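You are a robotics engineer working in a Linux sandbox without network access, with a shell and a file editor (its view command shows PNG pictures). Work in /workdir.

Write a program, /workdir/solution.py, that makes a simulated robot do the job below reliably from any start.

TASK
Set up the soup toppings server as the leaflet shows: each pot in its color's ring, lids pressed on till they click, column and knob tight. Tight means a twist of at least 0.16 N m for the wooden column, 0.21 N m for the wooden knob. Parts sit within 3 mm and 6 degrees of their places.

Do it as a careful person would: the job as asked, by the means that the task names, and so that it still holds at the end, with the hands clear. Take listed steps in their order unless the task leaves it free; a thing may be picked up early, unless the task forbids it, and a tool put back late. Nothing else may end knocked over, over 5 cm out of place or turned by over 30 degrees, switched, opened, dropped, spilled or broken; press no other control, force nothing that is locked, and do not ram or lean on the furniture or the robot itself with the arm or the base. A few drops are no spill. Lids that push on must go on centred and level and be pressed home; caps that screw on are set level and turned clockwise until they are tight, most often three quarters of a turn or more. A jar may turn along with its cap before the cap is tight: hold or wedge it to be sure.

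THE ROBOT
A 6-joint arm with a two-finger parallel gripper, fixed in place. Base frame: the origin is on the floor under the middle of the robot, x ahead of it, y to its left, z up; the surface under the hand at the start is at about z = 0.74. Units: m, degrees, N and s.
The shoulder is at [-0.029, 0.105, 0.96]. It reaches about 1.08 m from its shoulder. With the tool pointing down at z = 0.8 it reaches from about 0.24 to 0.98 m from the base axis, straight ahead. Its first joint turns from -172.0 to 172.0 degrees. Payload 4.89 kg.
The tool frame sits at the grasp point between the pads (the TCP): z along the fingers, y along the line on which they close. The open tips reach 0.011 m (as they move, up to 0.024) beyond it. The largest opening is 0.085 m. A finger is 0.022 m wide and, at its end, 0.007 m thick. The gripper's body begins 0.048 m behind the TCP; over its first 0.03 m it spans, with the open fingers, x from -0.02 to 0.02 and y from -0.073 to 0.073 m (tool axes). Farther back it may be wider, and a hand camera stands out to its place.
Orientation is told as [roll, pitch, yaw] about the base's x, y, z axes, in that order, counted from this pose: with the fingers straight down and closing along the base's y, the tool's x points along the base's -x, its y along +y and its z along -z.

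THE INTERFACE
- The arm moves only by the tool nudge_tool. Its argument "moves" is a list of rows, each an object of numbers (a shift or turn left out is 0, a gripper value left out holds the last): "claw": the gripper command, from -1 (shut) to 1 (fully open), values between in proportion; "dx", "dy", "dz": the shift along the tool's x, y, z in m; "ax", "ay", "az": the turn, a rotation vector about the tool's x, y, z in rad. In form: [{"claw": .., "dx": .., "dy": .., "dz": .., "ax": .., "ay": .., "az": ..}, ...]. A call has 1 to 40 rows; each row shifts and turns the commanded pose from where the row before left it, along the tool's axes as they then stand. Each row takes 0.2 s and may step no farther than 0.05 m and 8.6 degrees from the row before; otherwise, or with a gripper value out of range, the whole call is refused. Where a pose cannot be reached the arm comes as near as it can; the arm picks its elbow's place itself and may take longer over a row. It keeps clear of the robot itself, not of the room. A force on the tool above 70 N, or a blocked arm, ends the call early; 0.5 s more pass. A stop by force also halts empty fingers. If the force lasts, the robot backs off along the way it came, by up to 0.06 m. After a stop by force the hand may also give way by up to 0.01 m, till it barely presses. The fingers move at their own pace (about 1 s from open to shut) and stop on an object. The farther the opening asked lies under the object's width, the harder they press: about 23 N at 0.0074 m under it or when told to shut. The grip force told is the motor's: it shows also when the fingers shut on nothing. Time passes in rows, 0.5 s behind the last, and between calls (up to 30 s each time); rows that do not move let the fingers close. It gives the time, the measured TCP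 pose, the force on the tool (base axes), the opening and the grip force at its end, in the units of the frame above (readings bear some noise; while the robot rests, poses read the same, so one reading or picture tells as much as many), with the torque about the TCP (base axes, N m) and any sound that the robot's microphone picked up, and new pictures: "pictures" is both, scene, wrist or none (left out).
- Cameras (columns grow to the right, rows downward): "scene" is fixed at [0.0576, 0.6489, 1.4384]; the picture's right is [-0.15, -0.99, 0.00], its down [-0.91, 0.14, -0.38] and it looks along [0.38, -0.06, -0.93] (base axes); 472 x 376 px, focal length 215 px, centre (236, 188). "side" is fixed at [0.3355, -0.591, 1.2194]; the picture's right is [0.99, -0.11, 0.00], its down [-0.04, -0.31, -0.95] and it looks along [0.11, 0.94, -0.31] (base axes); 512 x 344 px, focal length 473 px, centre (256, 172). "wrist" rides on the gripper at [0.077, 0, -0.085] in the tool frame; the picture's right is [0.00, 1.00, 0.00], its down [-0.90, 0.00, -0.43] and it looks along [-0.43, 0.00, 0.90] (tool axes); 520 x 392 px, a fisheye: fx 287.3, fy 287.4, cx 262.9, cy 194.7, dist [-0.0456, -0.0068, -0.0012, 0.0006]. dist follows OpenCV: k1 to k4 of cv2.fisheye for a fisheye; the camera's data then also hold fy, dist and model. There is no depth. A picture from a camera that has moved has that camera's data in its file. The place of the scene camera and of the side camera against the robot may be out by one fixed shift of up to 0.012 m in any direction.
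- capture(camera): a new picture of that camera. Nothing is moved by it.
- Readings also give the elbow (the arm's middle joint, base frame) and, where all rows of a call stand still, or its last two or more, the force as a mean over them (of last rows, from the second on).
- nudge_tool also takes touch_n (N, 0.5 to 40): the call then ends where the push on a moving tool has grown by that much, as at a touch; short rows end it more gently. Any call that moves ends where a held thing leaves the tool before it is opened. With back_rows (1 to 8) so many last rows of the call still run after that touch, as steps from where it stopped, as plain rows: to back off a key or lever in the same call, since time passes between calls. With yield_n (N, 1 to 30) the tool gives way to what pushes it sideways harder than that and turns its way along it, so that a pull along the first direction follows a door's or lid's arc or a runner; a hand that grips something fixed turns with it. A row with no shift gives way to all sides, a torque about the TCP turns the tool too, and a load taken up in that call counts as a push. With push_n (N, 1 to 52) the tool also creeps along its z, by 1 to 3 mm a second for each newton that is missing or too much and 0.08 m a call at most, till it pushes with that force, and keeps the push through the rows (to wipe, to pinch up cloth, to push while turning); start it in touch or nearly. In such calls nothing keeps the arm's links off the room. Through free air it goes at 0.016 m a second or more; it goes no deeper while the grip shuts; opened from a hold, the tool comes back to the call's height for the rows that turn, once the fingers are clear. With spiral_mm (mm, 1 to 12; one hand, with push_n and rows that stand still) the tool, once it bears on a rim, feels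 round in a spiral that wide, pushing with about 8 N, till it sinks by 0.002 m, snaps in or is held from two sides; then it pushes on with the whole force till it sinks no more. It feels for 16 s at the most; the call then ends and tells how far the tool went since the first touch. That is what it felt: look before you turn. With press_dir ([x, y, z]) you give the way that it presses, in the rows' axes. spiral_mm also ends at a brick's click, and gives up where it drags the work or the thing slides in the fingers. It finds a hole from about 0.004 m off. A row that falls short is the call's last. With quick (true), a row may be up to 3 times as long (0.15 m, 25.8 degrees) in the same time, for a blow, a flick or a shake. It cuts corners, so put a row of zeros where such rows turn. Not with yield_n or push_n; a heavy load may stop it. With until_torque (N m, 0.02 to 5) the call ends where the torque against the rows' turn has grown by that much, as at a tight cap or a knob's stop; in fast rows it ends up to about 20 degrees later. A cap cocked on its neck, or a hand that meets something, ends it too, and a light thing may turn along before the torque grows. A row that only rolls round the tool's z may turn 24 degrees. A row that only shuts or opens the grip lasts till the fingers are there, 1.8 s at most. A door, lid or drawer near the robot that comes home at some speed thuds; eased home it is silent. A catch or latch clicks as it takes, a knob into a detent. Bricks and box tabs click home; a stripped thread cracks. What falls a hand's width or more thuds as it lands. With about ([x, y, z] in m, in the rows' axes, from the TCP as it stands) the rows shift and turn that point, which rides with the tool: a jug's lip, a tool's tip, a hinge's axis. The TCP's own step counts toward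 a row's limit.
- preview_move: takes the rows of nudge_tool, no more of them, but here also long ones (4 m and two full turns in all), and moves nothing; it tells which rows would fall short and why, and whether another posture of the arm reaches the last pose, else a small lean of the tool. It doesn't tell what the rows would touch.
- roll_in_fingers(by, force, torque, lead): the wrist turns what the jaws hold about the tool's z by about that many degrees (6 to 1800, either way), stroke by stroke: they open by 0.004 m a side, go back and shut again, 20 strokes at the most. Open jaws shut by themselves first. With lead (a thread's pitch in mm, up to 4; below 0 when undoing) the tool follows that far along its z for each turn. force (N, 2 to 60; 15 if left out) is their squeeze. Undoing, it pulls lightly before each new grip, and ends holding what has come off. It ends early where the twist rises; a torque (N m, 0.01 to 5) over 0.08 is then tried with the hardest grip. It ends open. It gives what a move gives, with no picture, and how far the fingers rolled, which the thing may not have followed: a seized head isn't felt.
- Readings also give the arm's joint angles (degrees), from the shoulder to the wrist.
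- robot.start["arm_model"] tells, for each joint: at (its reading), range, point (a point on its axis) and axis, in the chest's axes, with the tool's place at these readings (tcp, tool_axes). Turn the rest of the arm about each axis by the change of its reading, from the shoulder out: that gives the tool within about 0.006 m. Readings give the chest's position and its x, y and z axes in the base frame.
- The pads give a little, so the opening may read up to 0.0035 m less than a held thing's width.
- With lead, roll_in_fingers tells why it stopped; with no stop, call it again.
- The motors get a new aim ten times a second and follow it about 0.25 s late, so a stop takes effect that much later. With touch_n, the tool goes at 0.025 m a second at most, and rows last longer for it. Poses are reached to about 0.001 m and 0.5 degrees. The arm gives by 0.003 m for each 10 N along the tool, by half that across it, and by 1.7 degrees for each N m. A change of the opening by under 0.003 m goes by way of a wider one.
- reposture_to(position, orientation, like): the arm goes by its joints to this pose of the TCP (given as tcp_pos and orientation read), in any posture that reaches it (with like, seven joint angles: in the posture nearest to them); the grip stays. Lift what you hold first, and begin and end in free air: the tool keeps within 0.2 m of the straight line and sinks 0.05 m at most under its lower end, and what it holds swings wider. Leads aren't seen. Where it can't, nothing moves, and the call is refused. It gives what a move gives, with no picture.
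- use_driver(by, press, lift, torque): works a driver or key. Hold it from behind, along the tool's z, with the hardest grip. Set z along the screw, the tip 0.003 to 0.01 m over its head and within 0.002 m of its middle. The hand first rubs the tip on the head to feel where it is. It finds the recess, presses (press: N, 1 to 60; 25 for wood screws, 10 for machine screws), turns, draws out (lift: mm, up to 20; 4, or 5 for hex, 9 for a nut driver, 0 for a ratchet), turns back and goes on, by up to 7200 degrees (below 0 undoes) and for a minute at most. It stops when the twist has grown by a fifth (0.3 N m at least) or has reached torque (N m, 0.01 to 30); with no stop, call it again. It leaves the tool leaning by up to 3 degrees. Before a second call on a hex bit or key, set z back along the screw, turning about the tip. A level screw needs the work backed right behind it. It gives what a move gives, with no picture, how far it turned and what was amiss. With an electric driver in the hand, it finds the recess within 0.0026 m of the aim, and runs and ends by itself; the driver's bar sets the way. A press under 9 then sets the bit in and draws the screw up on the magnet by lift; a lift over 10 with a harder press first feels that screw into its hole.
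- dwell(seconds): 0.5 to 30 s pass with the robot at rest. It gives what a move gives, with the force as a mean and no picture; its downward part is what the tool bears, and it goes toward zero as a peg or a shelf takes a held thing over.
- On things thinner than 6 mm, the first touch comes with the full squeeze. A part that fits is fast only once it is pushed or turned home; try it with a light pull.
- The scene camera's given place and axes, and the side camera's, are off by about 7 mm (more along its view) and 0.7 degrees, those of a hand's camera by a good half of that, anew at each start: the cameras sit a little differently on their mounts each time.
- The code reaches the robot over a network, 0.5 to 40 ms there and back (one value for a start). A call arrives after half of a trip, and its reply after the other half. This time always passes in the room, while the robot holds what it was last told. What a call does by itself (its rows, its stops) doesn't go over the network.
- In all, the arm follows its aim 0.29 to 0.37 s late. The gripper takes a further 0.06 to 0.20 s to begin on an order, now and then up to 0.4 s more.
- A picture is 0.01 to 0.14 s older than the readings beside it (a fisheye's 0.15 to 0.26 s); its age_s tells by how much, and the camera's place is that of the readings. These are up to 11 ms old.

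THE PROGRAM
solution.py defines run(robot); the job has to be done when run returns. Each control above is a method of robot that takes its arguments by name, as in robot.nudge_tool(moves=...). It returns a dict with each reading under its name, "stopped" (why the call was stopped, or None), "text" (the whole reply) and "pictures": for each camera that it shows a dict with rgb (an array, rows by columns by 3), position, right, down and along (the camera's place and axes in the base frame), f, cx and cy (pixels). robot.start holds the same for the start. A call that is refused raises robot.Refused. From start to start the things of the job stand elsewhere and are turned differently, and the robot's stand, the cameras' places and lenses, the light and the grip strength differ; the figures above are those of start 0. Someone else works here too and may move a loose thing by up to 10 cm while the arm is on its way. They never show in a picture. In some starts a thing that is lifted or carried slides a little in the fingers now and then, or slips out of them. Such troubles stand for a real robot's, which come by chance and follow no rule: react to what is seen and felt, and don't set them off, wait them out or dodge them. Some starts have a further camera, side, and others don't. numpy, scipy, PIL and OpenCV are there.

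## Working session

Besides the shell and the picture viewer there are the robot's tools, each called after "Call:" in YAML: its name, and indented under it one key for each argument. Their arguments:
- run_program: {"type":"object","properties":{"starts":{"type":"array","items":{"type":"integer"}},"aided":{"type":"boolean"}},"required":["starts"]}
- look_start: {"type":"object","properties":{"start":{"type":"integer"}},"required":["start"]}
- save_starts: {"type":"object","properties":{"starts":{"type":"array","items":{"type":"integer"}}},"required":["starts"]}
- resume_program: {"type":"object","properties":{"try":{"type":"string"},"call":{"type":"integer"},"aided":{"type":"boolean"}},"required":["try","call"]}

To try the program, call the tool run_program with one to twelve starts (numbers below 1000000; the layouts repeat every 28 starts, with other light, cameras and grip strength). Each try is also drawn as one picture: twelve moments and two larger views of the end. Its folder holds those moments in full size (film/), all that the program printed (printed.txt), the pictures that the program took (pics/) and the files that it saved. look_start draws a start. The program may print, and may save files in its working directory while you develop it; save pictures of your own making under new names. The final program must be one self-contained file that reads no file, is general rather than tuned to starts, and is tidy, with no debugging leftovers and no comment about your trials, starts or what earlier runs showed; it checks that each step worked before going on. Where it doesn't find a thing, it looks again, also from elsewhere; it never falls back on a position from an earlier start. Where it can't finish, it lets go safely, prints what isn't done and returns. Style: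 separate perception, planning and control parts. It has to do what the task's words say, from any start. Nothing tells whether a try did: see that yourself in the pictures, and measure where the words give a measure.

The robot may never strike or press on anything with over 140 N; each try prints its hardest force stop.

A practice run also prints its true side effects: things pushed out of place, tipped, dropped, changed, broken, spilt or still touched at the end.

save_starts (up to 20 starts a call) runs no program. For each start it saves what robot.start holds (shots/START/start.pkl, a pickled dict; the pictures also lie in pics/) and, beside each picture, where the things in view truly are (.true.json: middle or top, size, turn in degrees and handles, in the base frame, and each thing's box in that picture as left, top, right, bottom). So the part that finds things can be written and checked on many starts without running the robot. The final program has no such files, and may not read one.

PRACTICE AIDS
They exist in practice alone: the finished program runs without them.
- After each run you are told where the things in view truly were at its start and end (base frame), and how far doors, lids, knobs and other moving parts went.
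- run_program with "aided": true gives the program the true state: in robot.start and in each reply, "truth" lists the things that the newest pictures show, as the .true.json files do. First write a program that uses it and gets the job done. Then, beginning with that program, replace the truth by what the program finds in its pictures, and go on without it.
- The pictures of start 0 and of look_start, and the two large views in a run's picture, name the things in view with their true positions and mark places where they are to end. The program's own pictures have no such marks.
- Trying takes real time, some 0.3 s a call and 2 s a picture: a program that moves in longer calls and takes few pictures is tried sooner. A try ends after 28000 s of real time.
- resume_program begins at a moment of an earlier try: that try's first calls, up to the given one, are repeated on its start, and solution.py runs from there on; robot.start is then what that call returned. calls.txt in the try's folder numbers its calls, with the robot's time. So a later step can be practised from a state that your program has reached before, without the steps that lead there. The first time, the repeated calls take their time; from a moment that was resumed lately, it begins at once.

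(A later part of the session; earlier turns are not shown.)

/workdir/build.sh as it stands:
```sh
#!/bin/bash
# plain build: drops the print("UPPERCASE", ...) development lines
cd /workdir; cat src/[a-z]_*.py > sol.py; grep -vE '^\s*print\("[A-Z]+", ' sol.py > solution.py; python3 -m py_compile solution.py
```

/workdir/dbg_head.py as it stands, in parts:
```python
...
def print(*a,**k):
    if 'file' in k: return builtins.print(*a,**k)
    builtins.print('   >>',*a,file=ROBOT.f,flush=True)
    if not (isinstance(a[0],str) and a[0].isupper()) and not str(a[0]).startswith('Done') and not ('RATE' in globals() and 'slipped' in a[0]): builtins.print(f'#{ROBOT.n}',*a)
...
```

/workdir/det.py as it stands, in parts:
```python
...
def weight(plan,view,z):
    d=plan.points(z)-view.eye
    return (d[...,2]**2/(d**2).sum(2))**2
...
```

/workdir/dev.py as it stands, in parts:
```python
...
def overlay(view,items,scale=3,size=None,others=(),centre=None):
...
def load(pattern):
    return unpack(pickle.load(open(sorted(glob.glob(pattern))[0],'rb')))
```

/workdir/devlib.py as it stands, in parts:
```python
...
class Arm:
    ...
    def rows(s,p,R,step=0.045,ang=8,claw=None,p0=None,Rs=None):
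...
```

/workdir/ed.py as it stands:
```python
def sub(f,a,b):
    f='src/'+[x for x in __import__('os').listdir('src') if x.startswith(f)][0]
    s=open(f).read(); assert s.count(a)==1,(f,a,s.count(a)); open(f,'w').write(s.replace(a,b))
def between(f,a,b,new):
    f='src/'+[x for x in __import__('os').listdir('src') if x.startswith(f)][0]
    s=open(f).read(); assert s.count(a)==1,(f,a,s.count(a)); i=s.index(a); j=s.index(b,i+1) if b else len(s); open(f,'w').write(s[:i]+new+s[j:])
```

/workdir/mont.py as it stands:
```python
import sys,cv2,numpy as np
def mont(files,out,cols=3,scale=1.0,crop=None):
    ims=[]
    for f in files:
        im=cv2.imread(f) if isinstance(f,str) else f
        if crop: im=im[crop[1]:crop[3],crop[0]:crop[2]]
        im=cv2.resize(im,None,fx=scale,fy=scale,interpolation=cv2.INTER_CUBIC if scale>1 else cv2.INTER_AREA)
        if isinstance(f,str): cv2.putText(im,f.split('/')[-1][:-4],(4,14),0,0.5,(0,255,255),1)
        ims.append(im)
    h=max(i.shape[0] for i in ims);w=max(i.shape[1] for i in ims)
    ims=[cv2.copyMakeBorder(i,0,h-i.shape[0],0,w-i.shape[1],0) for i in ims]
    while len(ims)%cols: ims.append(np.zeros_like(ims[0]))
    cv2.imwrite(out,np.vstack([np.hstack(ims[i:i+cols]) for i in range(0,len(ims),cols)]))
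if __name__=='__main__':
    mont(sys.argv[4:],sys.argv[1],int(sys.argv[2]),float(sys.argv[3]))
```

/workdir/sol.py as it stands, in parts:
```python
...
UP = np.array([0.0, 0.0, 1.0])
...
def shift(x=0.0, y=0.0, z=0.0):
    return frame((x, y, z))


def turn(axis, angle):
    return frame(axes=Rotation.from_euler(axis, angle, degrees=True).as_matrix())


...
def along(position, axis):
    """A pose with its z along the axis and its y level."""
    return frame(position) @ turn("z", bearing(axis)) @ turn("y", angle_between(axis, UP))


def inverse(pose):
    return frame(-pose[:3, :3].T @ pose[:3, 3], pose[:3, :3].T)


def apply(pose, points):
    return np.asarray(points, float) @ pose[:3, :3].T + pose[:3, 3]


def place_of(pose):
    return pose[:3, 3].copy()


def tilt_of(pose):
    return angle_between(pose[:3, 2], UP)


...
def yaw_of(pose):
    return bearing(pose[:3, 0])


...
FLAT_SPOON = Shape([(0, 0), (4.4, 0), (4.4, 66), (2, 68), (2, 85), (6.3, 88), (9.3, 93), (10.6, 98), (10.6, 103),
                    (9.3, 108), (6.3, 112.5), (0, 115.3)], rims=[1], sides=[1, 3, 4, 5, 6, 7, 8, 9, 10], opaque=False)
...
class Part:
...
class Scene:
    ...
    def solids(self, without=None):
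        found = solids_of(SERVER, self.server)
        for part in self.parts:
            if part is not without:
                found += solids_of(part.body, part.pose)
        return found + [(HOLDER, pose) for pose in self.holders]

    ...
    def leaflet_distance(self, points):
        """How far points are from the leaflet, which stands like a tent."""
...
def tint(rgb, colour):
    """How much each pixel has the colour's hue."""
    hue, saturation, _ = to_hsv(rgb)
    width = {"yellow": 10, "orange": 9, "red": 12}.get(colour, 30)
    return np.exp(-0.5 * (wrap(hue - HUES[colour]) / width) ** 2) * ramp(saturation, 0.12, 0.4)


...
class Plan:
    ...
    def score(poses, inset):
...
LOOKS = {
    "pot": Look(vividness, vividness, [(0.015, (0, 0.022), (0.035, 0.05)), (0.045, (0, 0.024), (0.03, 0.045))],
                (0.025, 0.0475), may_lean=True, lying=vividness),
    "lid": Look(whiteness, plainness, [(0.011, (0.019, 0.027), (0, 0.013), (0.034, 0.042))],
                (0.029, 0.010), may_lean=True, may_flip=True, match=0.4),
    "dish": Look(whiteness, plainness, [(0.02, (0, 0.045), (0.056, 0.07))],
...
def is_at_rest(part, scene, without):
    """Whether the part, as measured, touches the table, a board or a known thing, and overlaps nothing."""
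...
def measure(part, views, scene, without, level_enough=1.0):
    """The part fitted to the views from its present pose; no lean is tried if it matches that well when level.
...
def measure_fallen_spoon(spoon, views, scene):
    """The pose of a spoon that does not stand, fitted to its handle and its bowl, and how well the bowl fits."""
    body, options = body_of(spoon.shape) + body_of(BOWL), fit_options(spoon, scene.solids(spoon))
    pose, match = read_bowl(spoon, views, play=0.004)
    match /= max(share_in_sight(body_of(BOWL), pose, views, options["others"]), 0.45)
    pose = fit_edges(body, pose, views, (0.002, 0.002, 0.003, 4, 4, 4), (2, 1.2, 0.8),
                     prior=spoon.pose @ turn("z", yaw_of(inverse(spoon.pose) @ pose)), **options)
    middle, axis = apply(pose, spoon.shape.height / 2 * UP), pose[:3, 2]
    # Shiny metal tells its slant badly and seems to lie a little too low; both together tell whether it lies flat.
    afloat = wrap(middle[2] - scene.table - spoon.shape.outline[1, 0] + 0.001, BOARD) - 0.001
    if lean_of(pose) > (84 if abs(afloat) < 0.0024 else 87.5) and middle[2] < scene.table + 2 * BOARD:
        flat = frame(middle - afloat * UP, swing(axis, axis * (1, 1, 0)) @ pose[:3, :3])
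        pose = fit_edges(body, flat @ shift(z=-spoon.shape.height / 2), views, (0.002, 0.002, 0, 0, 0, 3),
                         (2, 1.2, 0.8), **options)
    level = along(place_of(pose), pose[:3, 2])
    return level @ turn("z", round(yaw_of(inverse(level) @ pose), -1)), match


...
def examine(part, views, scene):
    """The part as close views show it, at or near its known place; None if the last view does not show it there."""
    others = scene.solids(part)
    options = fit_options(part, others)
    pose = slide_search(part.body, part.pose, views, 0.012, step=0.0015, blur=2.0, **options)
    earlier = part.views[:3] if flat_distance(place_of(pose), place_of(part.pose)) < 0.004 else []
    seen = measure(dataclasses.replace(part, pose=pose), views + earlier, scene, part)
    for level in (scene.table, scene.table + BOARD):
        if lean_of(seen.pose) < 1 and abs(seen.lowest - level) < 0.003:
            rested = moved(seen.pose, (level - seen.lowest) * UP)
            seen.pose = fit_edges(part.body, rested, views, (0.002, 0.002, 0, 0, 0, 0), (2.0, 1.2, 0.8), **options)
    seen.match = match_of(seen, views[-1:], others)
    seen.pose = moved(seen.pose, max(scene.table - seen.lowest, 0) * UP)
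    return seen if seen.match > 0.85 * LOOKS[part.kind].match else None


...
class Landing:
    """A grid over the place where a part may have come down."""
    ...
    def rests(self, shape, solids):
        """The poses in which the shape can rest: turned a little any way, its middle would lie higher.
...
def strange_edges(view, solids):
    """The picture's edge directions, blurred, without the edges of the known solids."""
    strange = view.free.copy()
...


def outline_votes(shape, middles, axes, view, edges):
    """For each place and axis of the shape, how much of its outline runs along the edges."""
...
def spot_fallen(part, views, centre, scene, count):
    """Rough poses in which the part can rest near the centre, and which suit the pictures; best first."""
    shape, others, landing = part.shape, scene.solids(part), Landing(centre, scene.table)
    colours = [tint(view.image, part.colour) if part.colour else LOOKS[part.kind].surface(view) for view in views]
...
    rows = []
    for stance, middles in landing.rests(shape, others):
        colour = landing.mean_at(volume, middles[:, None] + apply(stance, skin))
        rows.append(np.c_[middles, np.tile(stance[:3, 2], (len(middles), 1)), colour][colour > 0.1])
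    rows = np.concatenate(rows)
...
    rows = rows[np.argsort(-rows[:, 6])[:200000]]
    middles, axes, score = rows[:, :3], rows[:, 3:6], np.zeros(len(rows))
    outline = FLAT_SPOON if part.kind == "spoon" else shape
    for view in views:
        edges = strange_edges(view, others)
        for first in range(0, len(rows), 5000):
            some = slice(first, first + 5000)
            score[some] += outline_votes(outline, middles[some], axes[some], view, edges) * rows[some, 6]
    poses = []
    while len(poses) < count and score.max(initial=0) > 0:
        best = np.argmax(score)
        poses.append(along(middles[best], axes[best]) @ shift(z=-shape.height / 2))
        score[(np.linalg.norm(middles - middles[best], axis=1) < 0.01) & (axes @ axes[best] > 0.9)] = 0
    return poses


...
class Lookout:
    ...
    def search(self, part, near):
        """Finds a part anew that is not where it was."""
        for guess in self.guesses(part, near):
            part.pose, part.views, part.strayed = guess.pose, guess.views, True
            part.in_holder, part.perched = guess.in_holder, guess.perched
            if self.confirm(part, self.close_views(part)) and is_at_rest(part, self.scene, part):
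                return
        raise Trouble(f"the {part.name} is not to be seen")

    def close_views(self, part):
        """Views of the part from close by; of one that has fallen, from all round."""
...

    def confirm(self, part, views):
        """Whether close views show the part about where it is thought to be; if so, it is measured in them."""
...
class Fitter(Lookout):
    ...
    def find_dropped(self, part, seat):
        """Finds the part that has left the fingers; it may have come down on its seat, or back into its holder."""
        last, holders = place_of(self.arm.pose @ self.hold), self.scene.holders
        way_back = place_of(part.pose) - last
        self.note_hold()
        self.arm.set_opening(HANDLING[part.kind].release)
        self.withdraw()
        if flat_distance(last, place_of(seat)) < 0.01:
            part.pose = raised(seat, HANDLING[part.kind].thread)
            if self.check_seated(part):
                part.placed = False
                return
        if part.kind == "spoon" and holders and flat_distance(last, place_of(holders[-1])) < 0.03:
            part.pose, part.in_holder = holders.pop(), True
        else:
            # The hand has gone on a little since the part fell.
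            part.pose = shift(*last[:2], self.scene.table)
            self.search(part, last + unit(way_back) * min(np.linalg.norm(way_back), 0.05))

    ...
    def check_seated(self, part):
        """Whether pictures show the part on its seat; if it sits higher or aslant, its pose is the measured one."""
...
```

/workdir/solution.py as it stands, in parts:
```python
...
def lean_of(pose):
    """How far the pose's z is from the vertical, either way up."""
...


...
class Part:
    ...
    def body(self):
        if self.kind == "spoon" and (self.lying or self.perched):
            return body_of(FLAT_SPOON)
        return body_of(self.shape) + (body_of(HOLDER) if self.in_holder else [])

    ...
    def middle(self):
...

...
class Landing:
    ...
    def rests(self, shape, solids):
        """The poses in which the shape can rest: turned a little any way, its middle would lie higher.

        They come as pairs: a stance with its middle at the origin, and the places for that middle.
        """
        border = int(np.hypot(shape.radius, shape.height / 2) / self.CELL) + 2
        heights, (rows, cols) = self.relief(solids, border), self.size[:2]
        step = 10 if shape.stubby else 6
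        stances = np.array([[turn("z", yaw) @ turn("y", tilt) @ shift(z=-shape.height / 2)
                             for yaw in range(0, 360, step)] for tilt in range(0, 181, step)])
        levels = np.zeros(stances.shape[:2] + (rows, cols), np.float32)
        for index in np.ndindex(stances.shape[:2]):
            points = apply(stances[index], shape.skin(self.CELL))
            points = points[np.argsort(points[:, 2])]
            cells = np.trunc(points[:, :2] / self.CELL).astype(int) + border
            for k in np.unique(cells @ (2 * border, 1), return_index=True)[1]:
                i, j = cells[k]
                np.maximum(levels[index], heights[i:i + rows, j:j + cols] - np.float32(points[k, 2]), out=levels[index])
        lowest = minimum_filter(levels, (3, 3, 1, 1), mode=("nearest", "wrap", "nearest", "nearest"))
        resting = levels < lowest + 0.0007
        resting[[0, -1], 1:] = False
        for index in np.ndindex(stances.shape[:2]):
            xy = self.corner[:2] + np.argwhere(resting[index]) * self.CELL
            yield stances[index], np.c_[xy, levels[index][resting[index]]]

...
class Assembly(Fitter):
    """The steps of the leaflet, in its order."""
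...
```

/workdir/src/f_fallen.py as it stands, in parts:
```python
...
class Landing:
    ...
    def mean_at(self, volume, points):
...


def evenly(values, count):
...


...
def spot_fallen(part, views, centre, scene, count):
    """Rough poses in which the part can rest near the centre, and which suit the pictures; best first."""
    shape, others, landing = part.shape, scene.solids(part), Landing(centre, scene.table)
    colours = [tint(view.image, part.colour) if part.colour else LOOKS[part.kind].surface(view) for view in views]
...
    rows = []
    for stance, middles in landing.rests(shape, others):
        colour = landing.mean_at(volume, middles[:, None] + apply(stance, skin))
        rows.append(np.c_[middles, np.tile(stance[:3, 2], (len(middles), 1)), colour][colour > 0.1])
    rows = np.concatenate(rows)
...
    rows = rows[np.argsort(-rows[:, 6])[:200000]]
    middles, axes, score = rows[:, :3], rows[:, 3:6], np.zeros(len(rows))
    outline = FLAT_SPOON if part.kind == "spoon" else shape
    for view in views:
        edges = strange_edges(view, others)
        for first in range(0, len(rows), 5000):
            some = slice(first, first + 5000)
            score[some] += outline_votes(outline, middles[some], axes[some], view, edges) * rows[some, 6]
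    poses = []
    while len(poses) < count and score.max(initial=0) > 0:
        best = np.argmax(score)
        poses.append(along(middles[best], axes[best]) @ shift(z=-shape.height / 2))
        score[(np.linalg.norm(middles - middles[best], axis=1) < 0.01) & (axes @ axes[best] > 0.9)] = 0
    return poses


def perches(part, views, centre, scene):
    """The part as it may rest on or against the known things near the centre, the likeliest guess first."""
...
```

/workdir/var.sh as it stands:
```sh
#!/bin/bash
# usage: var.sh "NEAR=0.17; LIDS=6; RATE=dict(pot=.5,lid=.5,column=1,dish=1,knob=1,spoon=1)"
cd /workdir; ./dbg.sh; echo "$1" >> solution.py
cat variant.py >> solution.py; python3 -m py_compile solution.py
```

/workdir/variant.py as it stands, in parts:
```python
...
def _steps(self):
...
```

View /workdir/v/v1.png

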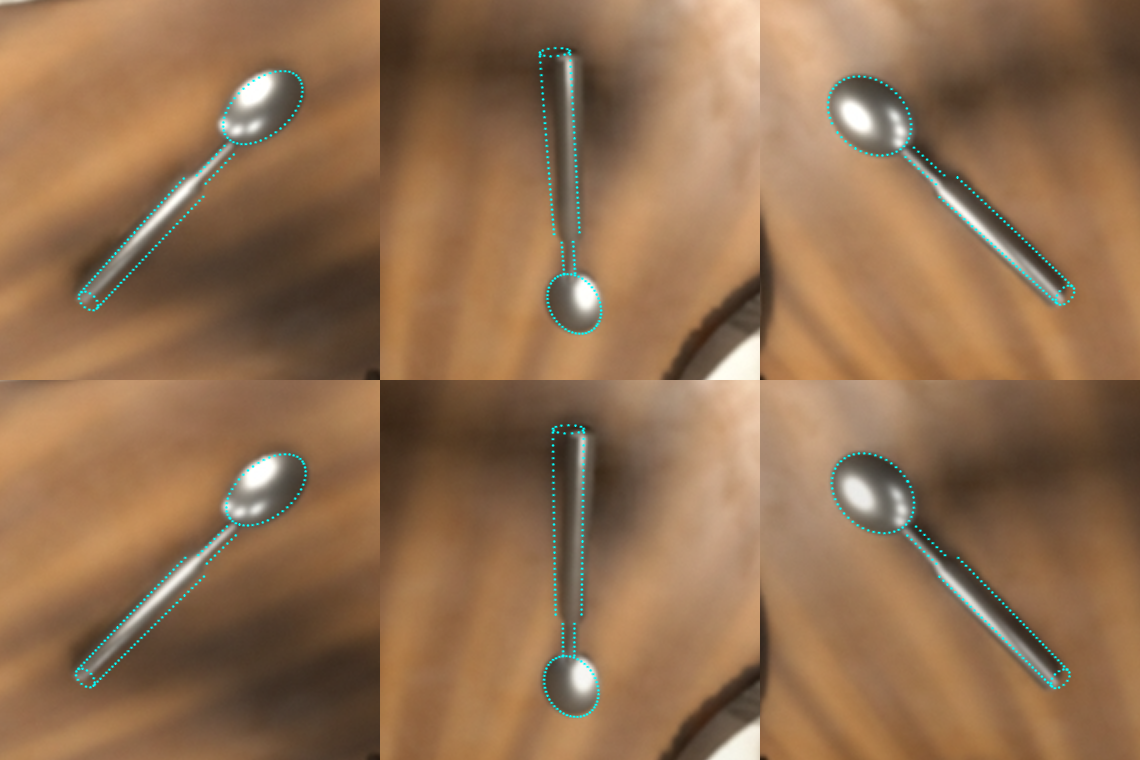

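```bash
cd /workdir; python3 - <<'E'
from ed import *
sub('e_',"    return seen if seen.match > 0.85 * LOOKS[part.kind].match else None","    return seen if seen.match > 0.85 * LOOKS[part.kind].match and is_at_rest(seen, scene, part) else None")
sub('k_',"if self.confirm(part, self.close_views(part)) and is_at_rest(part, self.scene, part):","if self.confirm(part, self.close_views(part)):")
sub('e_',"""    return level @ turn("z", round(yaw_of(inverse(level) @ pose), -1)), match""","""    return level @ turn("z", round(yaw_of(inverse(level) @ pose), -1)), max(match, (match + spoon.match) / 2)""")
sub('e_',"fitted to its handle and its bowl, and how well the bowl fits.","fitted to its handle and its bowl, and how well they fit.")
sub('m_','''            if self.check_seated(part):
                part.placed = False
''','''            # From right above, an empty ring can pass for a pot.
            if self.check_seated(part) and (part.kind != "pot" or self.confirm(part, self.close_views(part))):
                part.placed = False
''')
E
./build.sh; cat > t_d4.py <<'E'
from dev import *
import sys,time
for f in ['031_start26/d0867_where_spoon']:
    views,scene,idx,centre,tr=load(f'runs/{f}.pkl'); part=scene.parts[idx]; t=time.time()
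    print(centre,place_of(scene.server),[np.round(place_of(s),3) for s in scene.holders])
    g=perches(part,views,np.r_[centre,0],scene)
    print(f,[(np.round(p.middle,3),round(tilt_of(p.pose)),round(p.match,2),scene.leaflet_distance(p.middle)) for p in g],time.time()-t)
    p=Part('spoon',shift(.47,.684,.748),perched=True)
    ims=[overlay(v,[(p.body,p.pose)],3,400,centre=p.middle) for v in views]
    q=measure(p,views,scene,part); print(q.middle,q.match)
cv2.imwrite('v/v1.png',np.vstack([np.hstack(ims[:3]),np.hstack(ims[3:6])]))
E
python3 - < t_d4.py
```

```text
[0.4691 0.687 ] [0.5435 0.543  0.7621] [array([0.385, 0.768, 0.748]), array([0.325, 0.828, 0.748]), array([0.445, 0.708, 0.748])]
PERCH [0.517 0.795 0.802] 6 [0.524 0.809 0.791] 26 0.33 False
PERCH [0.607 0.702 0.802] 6 [0.62  0.706 0.778] 16 0.16 False
PERCH [0.547 0.864 0.748] 90 [0.539 0.849 0.782] 63 0.22 True
PERCH [0.508 0.786 0.802] 6 [0.509 0.786 0.806] 165 0.13 True
PERCH [0.538 0.759 0.802] 6 [0.544 0.752 0.803] 7 0.16 True
PERCH [0.517 0.792 0.799] 180 [0.517 0.805 0.796] 163 0.19 True
PERCH [0.604 0.672 0.76 ] 78 [0.619 0.667 0.756] 78 0.27 False
PERCH [0.589 0.669 0.781] 54 [0.598 0.659 0.773] 41 0.16 False
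PERCH [0.607 0.687 0.802] 6 [0.603 0.682 0.789] 13 0.11 False
PERCH [0.595 0.699 0.802] 6 [0.594 0.687 0.803] 13 0.13 True
PERCH [0.583 0.678 0.781] 54 [0.593 0.664 0.777] 57 0.16 True
PERCH [0.538 0.759 0.799] 180 [0.54  0.755 0.814] 3 0.14 True
PERCH [0.571 0.723 0.802] 6 [0.56  0.726 0.805] 10 0.12 True
PERCH [0.619 0.642 0.76 ] 78 [0.617 0.64  0.757] 86 0.15 False
PERCH [0.586 0.681 0.777] 126 [0.591 0.676 0.772] 59 0.17 True
PERCH [0.613 0.663 0.76 ] 78 [0.63  0.662 0.75 ] 86 0.32 False
031_start26/d0867_where_spoon [] 12.022205829620361
[0.4703 0.6846 0.8062] 0.47951147246100556
```

View /workdir/v/v1.png

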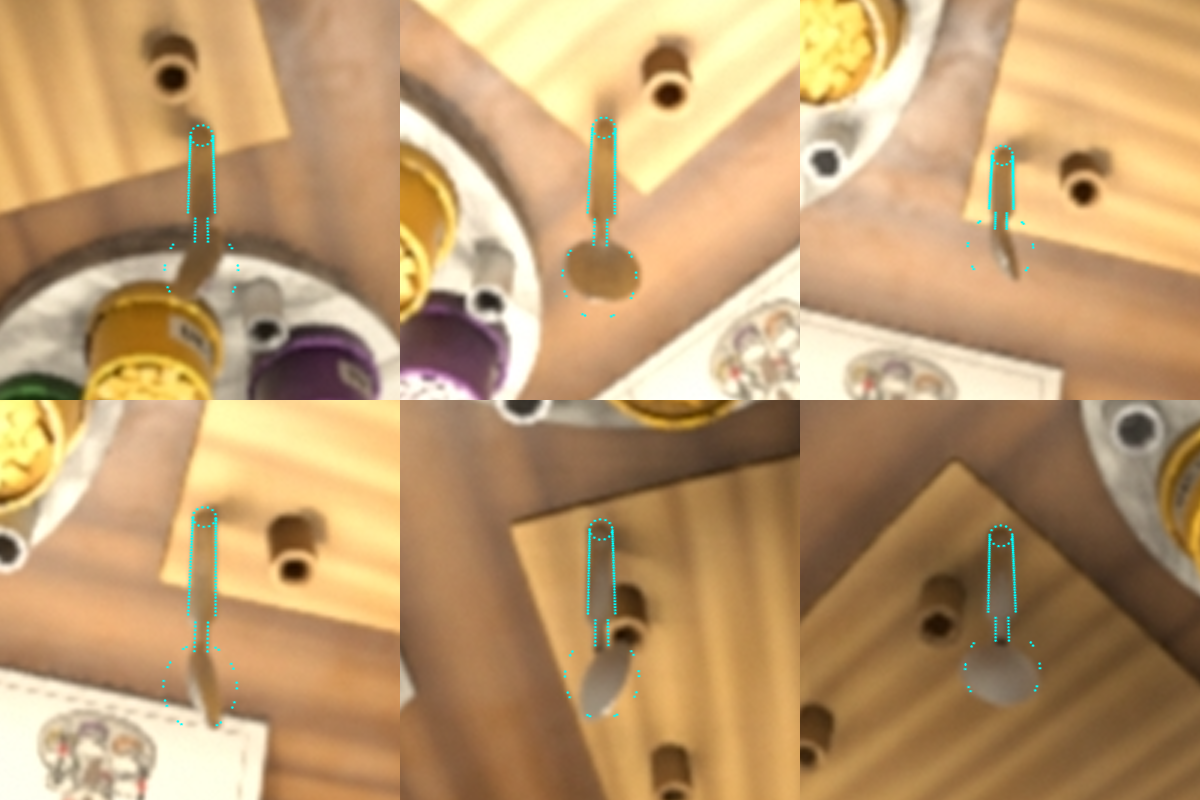

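```bash
cd /workdir; python3 - <<'E'
from ed import *
sub('f_','''        rows.append(np.c_[middles''','''        if part.kind == "spoon" and tilt_of(stance) < 1:
            colour[:] = 0.5    # upright, it mirrors the wood, so its colour tells nothing
        rows.append(np.c_[middles''')
E
./build.sh; python3 - < t_d4.py | grep -v "0\.[12][0-9]* [TF]"; cat variant.py
```

```text
[0.4691 0.687 ] [0.5435 0.543  0.7621] [array([0.385, 0.768, 0.748]), array([0.325, 0.828, 0.748]), array([0.445, 0.708, 0.748])]
PERCH [0.517 0.795 0.802] 6 [0.524 0.809 0.791] 26 0.33 False
PERCH [0.613 0.663 0.76 ] 78 [0.63  0.662 0.75 ] 86 0.32 False
031_start26/d0867_where_spoon [] 11.014029264450073
[0.4703 0.6846 0.8062] 0.47951147246100556

import os, resource
RNG=np.random.default_rng(int(time.time()*1000)%100000)
DROPS=[]
_bring=Fitter.bring_in
def _bring_in(self,seat):
    """Lets the part go on the way to the server, as a slip would."""
    if DROPS and DROPS[-1] is self.held:
        DROPS.pop(); a=self.arm; h=HANDLING[self.held.kind]
        goal=raised(self.scene.server@seat,h.hover)@inverse(self.hold)
        corners=self.planner.route(a.pose,goal,a.opening,self.held,self.hold)
        way=np.concatenate([a.kinematics.line(p,q,0.04,8.0)[1:] for p,q in zip([a.pose]+corners,corners)])
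        near=[i for i,p in enumerate(way) if flat_distance(place_of(p@self.hold),place_of(self.scene.server))<NEAR and flat_distance(place_of(p),place_of(goal))>0.005]
        k=int(RNG.choice(near or [len(way)-1]))
        rows=[]
        for i,ch in enumerate(np.linalg.inv(np.r_[[a.pose],way[:-1]])@way):
            rows.append(dict(zip(("dx","dy","dz","ax","ay","az"),map(float,np.r_[place_of(ch),Rotation.from_matrix(ch[:3,:3]).as_rotvec()]))))
        rows[max(k-1,0)]['claw']=a.claw(h.width+0.012)
        a.carrying=False
        a.run_rows(rows[:k+3])
        print('Dropped',self.held.name,f'{k}/{len(rows)}',f'r={flat_distance(place_of(way[k]@self.hold),place_of(self.scene.server)):.2f}')
        raise Dropped('test')
    return _bring(self,seat)
Fitter.bring_in=_bring_in
_install=Fitter.install
def _safe(self,part,seat):
    if RNG.random()<RATE[part.kind] and not part.placed and not DROPS: DROPS.append(part)
    try: _install(self,part,seat)
    except Trouble as t:
        print('Gave up:',t); DROPS.clear(); self.stand_clear(); part.placed=True
        if 'seen' in str(t): part.pose=shift(0,0,0)
        raise GaveUp()
class GaveUp(Exception): pass
Fitter.install=_safe
def _steps(self):
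    def ring_of(pot): return RING_PLACES[list(HUES).index(pot.colour)]
    done=[]
    def safely(f):
        try: f(); return True
        except GaveUp: return False
    def pots():
        for _ in range(6):
            pot=self.easiest('pot',ring_of)
            if safely(lambda:self.install(pot,ring_of(pot))): done.append(pot)
    def lids():
        for pot in done[:LIDS]:
            seat=inverse(self.scene.server)@raised(pot.pose,LID_SEAT)
            safely(lambda:self.install(self.easiest('lid',lambda _:seat),seat))
    def stack():
        all(safely(lambda:self.stack(k)) for k in ('column','dish','knob'))
    def spoons():
        for socket in SOCKET_PLACES: safely(lambda:self.install(self.easiest("spoon", lambda _: socket), socket))
    return [_all_steps(self)[0],('pots',pots),('lids',lids),('stack',stack),('spoons',spoons)]
_all_steps=Assembly.steps
Assembly.steps=_steps
def _sweeps(self): yield self.sweep(35,0.96)
Lookout.sweeps=_sweeps
_gf=grips_for
LAID=set()
def grips_for(part,purpose):
    if FORCE_LAY and part.lying and part.kind in('pot','knob') and part.name not in LAID and purpose!=LAYINGS[1]: return None
    return _gf(part,purpose)
_mtc=Fitter.move_to_clearing
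def _m(self,part,shunned):
    ly=part.lying; r=_mtc(self,part,shunned)
    if ly: print('Moved',part.name,r); LAID.add(part.name)
    return r
Fitter.move_to_clearing=_m
```

```bash
cd /workdir; cat > t_d8.py <<'E'
from dev import *
views,scene,idx,centre,tr=load(f'runs/031_start26/d0867_where_spoon.pkl'); part=scene.parts[idx]
L=Landing(np.r_[centre,0],scene.table); others=scene.solids(part)
st,m=next(L.rests(part.shape,others)); print(len(m),m[:2])
ax=np.tile(UP,(len(m),1))
for sh in (FLAT_SPOON,part.shape):
    sc=sum(outline_votes(sh,m,ax,v,strange_edges(v,others)) for v in views)
    for i in np.argsort(-sc)[:5]: print(m[i],sc[i])
    d=np.linalg.norm(m[:,:2]-(.4703,.6846),axis=1); print(sc[d<0.004])
E
python3 - < t_d8.py; python3 - <<'E'
import re
s=open('/workdir/sol.py').read().replace("        poses.append(along(middles[best]","        print(middles[best],score[best],rows[best,6])\n        poses.append(along(middles[best]")
open('/workdir/sol.py','w').write(s)
E
python3 - < t_d4.py | grep -v PERCH; ./build.sh
```

```text
13833 [[0.2891 0.507  0.8016]
 [0.2891 0.51   0.8016]]
[0.4691 0.684  0.8016] 2.4772567091420568
[0.4721 0.684  0.8016] 2.0476873267455438
[0.4691 0.687  0.8016] 1.8620101121926416
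[0.5171 0.816  0.8016] 1.6873690054041626
[0.5171 0.813  0.8016] 1.6785523312816069
[1.2014 2.4773 1.862  2.0477 1.6101]
[0.4691 0.684  0.8016] 2.884688126420647
[0.4721 0.684  0.8016] 2.375854305527066
[0.4691 0.687  0.8016] 2.2135257728049207
[0.4721 0.687  0.8016] 1.907392451852987
[0.4751 0.693  0.8016] 1.843442377381995
[1.5027 2.8847 2.2135 2.3759 1.9074]
[0.4691 0.687 ] [0.5435 0.543  0.7621] [array([0.385, 0.768, 0.748]), array([0.325, 0.828, 0.748]), array([0.445, 0.708, 0.748])]
[0.5171 0.795  0.8017] 0.9974102756791978 0.7240608930587769
[0.6071 0.702  0.8017] 0.8395984985365421 0.9142066836357117
[0.5471 0.864  0.7485] 0.8039859219683814 0.5959226489067078
[0.5081 0.786  0.8017] 0.7891671486076618 0.6463838815689087
[0.5381 0.759  0.8017] 0.7351090966508974 0.8802171945571899
[0.5171 0.792  0.7993] 0.7126804280750072 0.6824513077735901
[0.6041 0.672  0.7603] 0.7110371732634612 0.5429068207740784
[0.5891 0.669  0.7814] 0.6936376679107784 0.5501581430435181
[0.6071 0.687  0.8017] 0.6690398601081367 0.8769984245300293
[0.5951 0.699  0.8017] 0.6540957891883361 0.8952468633651733
[0.5831 0.678  0.7814] 0.6474602796987228 0.5782405734062195
[0.5381 0.759  0.7993] 0.63489076345325 0.8747221231460571
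[0.5711 0.723  0.8017] 0.6314698592389234 0.8352351188659668
[0.6191 0.642  0.7603] 0.6306363862010199 0.5954119563102722
[0.5861 0.681  0.7774] 0.6268399308104567 0.5654485821723938
[0.6131 0.663  0.7603] 0.6261233666997745 0.5510205030441284
031_start26/d0867_where_spoon [] 12.75418472290039
[0.4703 0.6846 0.8062] 0.47951147246100556
```

```bash
cd /workdir; python3 - <<'E'
from ed import *
between('f_','def spot_fallen','def perches','''def best_outlined(shape, rows, views, edges, count):
    """The poses whose outlines suit the views' edges best; each row is a middle, an axis and a weight."""
    middles, axes, score = rows[:, :3], rows[:, 3:6], np.zeros(len(rows))
    for (view, image), first in itertools.product(zip(views, edges), range(0, len(rows), 5000)):
        some = slice(first, first + 5000)
        score[some] += outline_votes(shape, middles[some], axes[some], view, image) * rows[some, 6]
    poses = []
    while len(poses) < count and score.max(initial=0) > 0:
        best = np.argmax(score)
        poses.append(along(middles[best], axes[best]) @ shift(z=-shape.height / 2))
        score[(np.linalg.norm(middles - middles[best], axis=1) < 0.01) & (axes @ axes[best] > 0.9)] = 0
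    return poses


def spot_fallen(part, views, centre, scene, count):
    """Rough poses in which the part can rest near the centre, and which suit the pictures."""
    shape, others, landing = part.shape, scene.solids(part), Landing(centre, scene.table)
    colours = [tint(view.image, part.colour) if part.colour else LOOKS[part.kind].surface(view) for view in views]
    volume, skin = landing.volume(views, np.float32(colours), others), evenly(shape.skin(landing.CELL), 23)
    rows = np.concatenate([np.c_[middles, np.tile(stance[:3, 2], (len(middles), 1)),
                                 landing.mean_at(volume, middles[:, None] + apply(stance, skin))].astype(np.float32)
                           for stance, middles in landing.rests(shape, others)])
    rows = rows[scene.leaflet_distance(rows[:, :3]) > 0.018]
    coloured, edges = rows[rows[:, 6] > 0.1], [strange_edges(view, others) for view in views]
    coloured = coloured[np.argsort(-coloured[:, 6])[:200000]]
    if part.kind != "spoon":
        return best_outlined(shape, coloured, views, edges, count)
    # An upright spoon mirrors the wood, so its colour tells nothing.
    upright = rows[rows[:, 5] == 1]
    upright[:, 6] = 1
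    return best_outlined(FLAT_SPOON, coloured, views, edges, count) + best_outlined(shape, upright, views, edges, 2)


''')
E
./build.sh; cat >> t_d4.py <<'E'
import resource; print(resource.getrusage(0).ru_maxrss//1024)
E
python3 - < t_d4.py | grep -v "0\.[12][0-9]* [TF]"
```

```text
[0.4691 0.687 ] [0.5435 0.543  0.7621] [array([0.385, 0.768, 0.748]), array([0.325, 0.828, 0.748]), array([0.445, 0.708, 0.748])]
PERCH [0.517 0.795 0.802] 6 [0.524 0.809 0.791] 26 0.33 False
PERCH [0.613 0.663 0.76 ] 78 [0.63  0.662 0.75 ] 86 0.32 False
PERCH [0.469 0.684 0.802] 0 [0.47  0.685 0.798] 1 0.41 True
PERCH [0.475 0.693 0.802] 0 [0.47  0.685 0.798] 1 0.42 True
031_start26/d0867_where_spoon [(array([0.47 , 0.685, 0.798]), 1, np.float64(0.42), np.float64(0.11447460138225492))] 13.232389211654663
[0.4703 0.6846 0.8062] 0.47951147246100556
527
```

```bash
cd /workdir; python3 - <<'E'
from ed import *
between('f_','    rows = np.concatenate([np.c_[middles','def perches','''    rests = []
    for stance, middles in landing.rests(shape, others):
        middles = middles[scene.leaflet_distance(middles) > 0.018]
        colour = landing.mean_at(volume, middles[:, None] + apply(stance, skin))
        if part.kind == "spoon" and not rests:
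            colour[:] = 1    # upright, it mirrors the wood, so its colour tells nothing
        rests.append(np.c_[middles, np.tile(stance[:3, 2], (len(middles), 1)), colour][colour > 0.1])
    edges = [strange_edges(view, others) for view in views]
    if part.kind != "spoon":
        return best_outlined(shape, rests, views, edges, count)
    return best_outlined(FLAT_SPOON, rests[1:], views, edges, count) + best_outlined(shape, rests[:1], views, edges, 2)


''')
sub('f_','''def best_outlined(shape, rows, views, edges, count):
    """The poses whose outlines suit the views' edges best; each row is a middle, an axis and a weight."""
''','''def best_outlined(shape, rests, views, edges, count):
    """The poses that suit the views' edges best; the rests' rows hold a middle, an axis and how its colour suits."""
    rows = np.concatenate(rests)
    rows = rows[np.argsort(-rows[:, 6])[:200000]]
''')
sub('f_',"They come as pairs: a stance with its middle at the origin, and the places for that middle.","They come as pairs, the upright one first: a stance with its middle at the origin, and the middle's places.")
sub('c_','if self.kind == "spoon" and (self.lying or self.perched):','if self.kind == "spoon" and lean_of(self.pose) > 20:')
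E
./build.sh; python3 - < t_d4.py | grep -v "0\.[12][0-9]* [TF]"; awk 'length>120' solution.py; ./var.sh "FORCE_LAY=0; NEAR=0.14; LIDS=6; RATE=dict(pot=.7,lid=.6,column=0,dish=0,knob=0,spoon=0)"; cat >> solution.py <<'E'
Assembly.steps=lambda self:_steps(self)[:3]
E
```

```text
[0.4691 0.687 ] [0.5435 0.543  0.7621] [array([0.385, 0.768, 0.748]), array([0.325, 0.828, 0.748]), array([0.445, 0.708, 0.748])]
PERCH [0.517 0.795 0.802] 6 [0.526 0.812 0.796] 29 0.44 False
PERCH [0.508 0.786 0.802] 6 [0.521 0.807 0.792] 22 0.34 False
PERCH [0.517 0.792 0.799] 180 [0.526 0.812 0.796] 28 0.44 False
PERCH [0.613 0.663 0.76 ] 78 [0.63  0.662 0.75 ] 86 0.32 False
PERCH [0.469 0.684 0.802] 0 [0.471 0.685 0.788] 2 0.4 False
PERCH [0.475 0.693 0.802] 0 [0.471 0.685 0.788] 2 0.4 False
031_start26/d0867_where_spoon [] 17.22254180908203
[0.4708 0.685  0.7883] 0.40249201779756083
527
```

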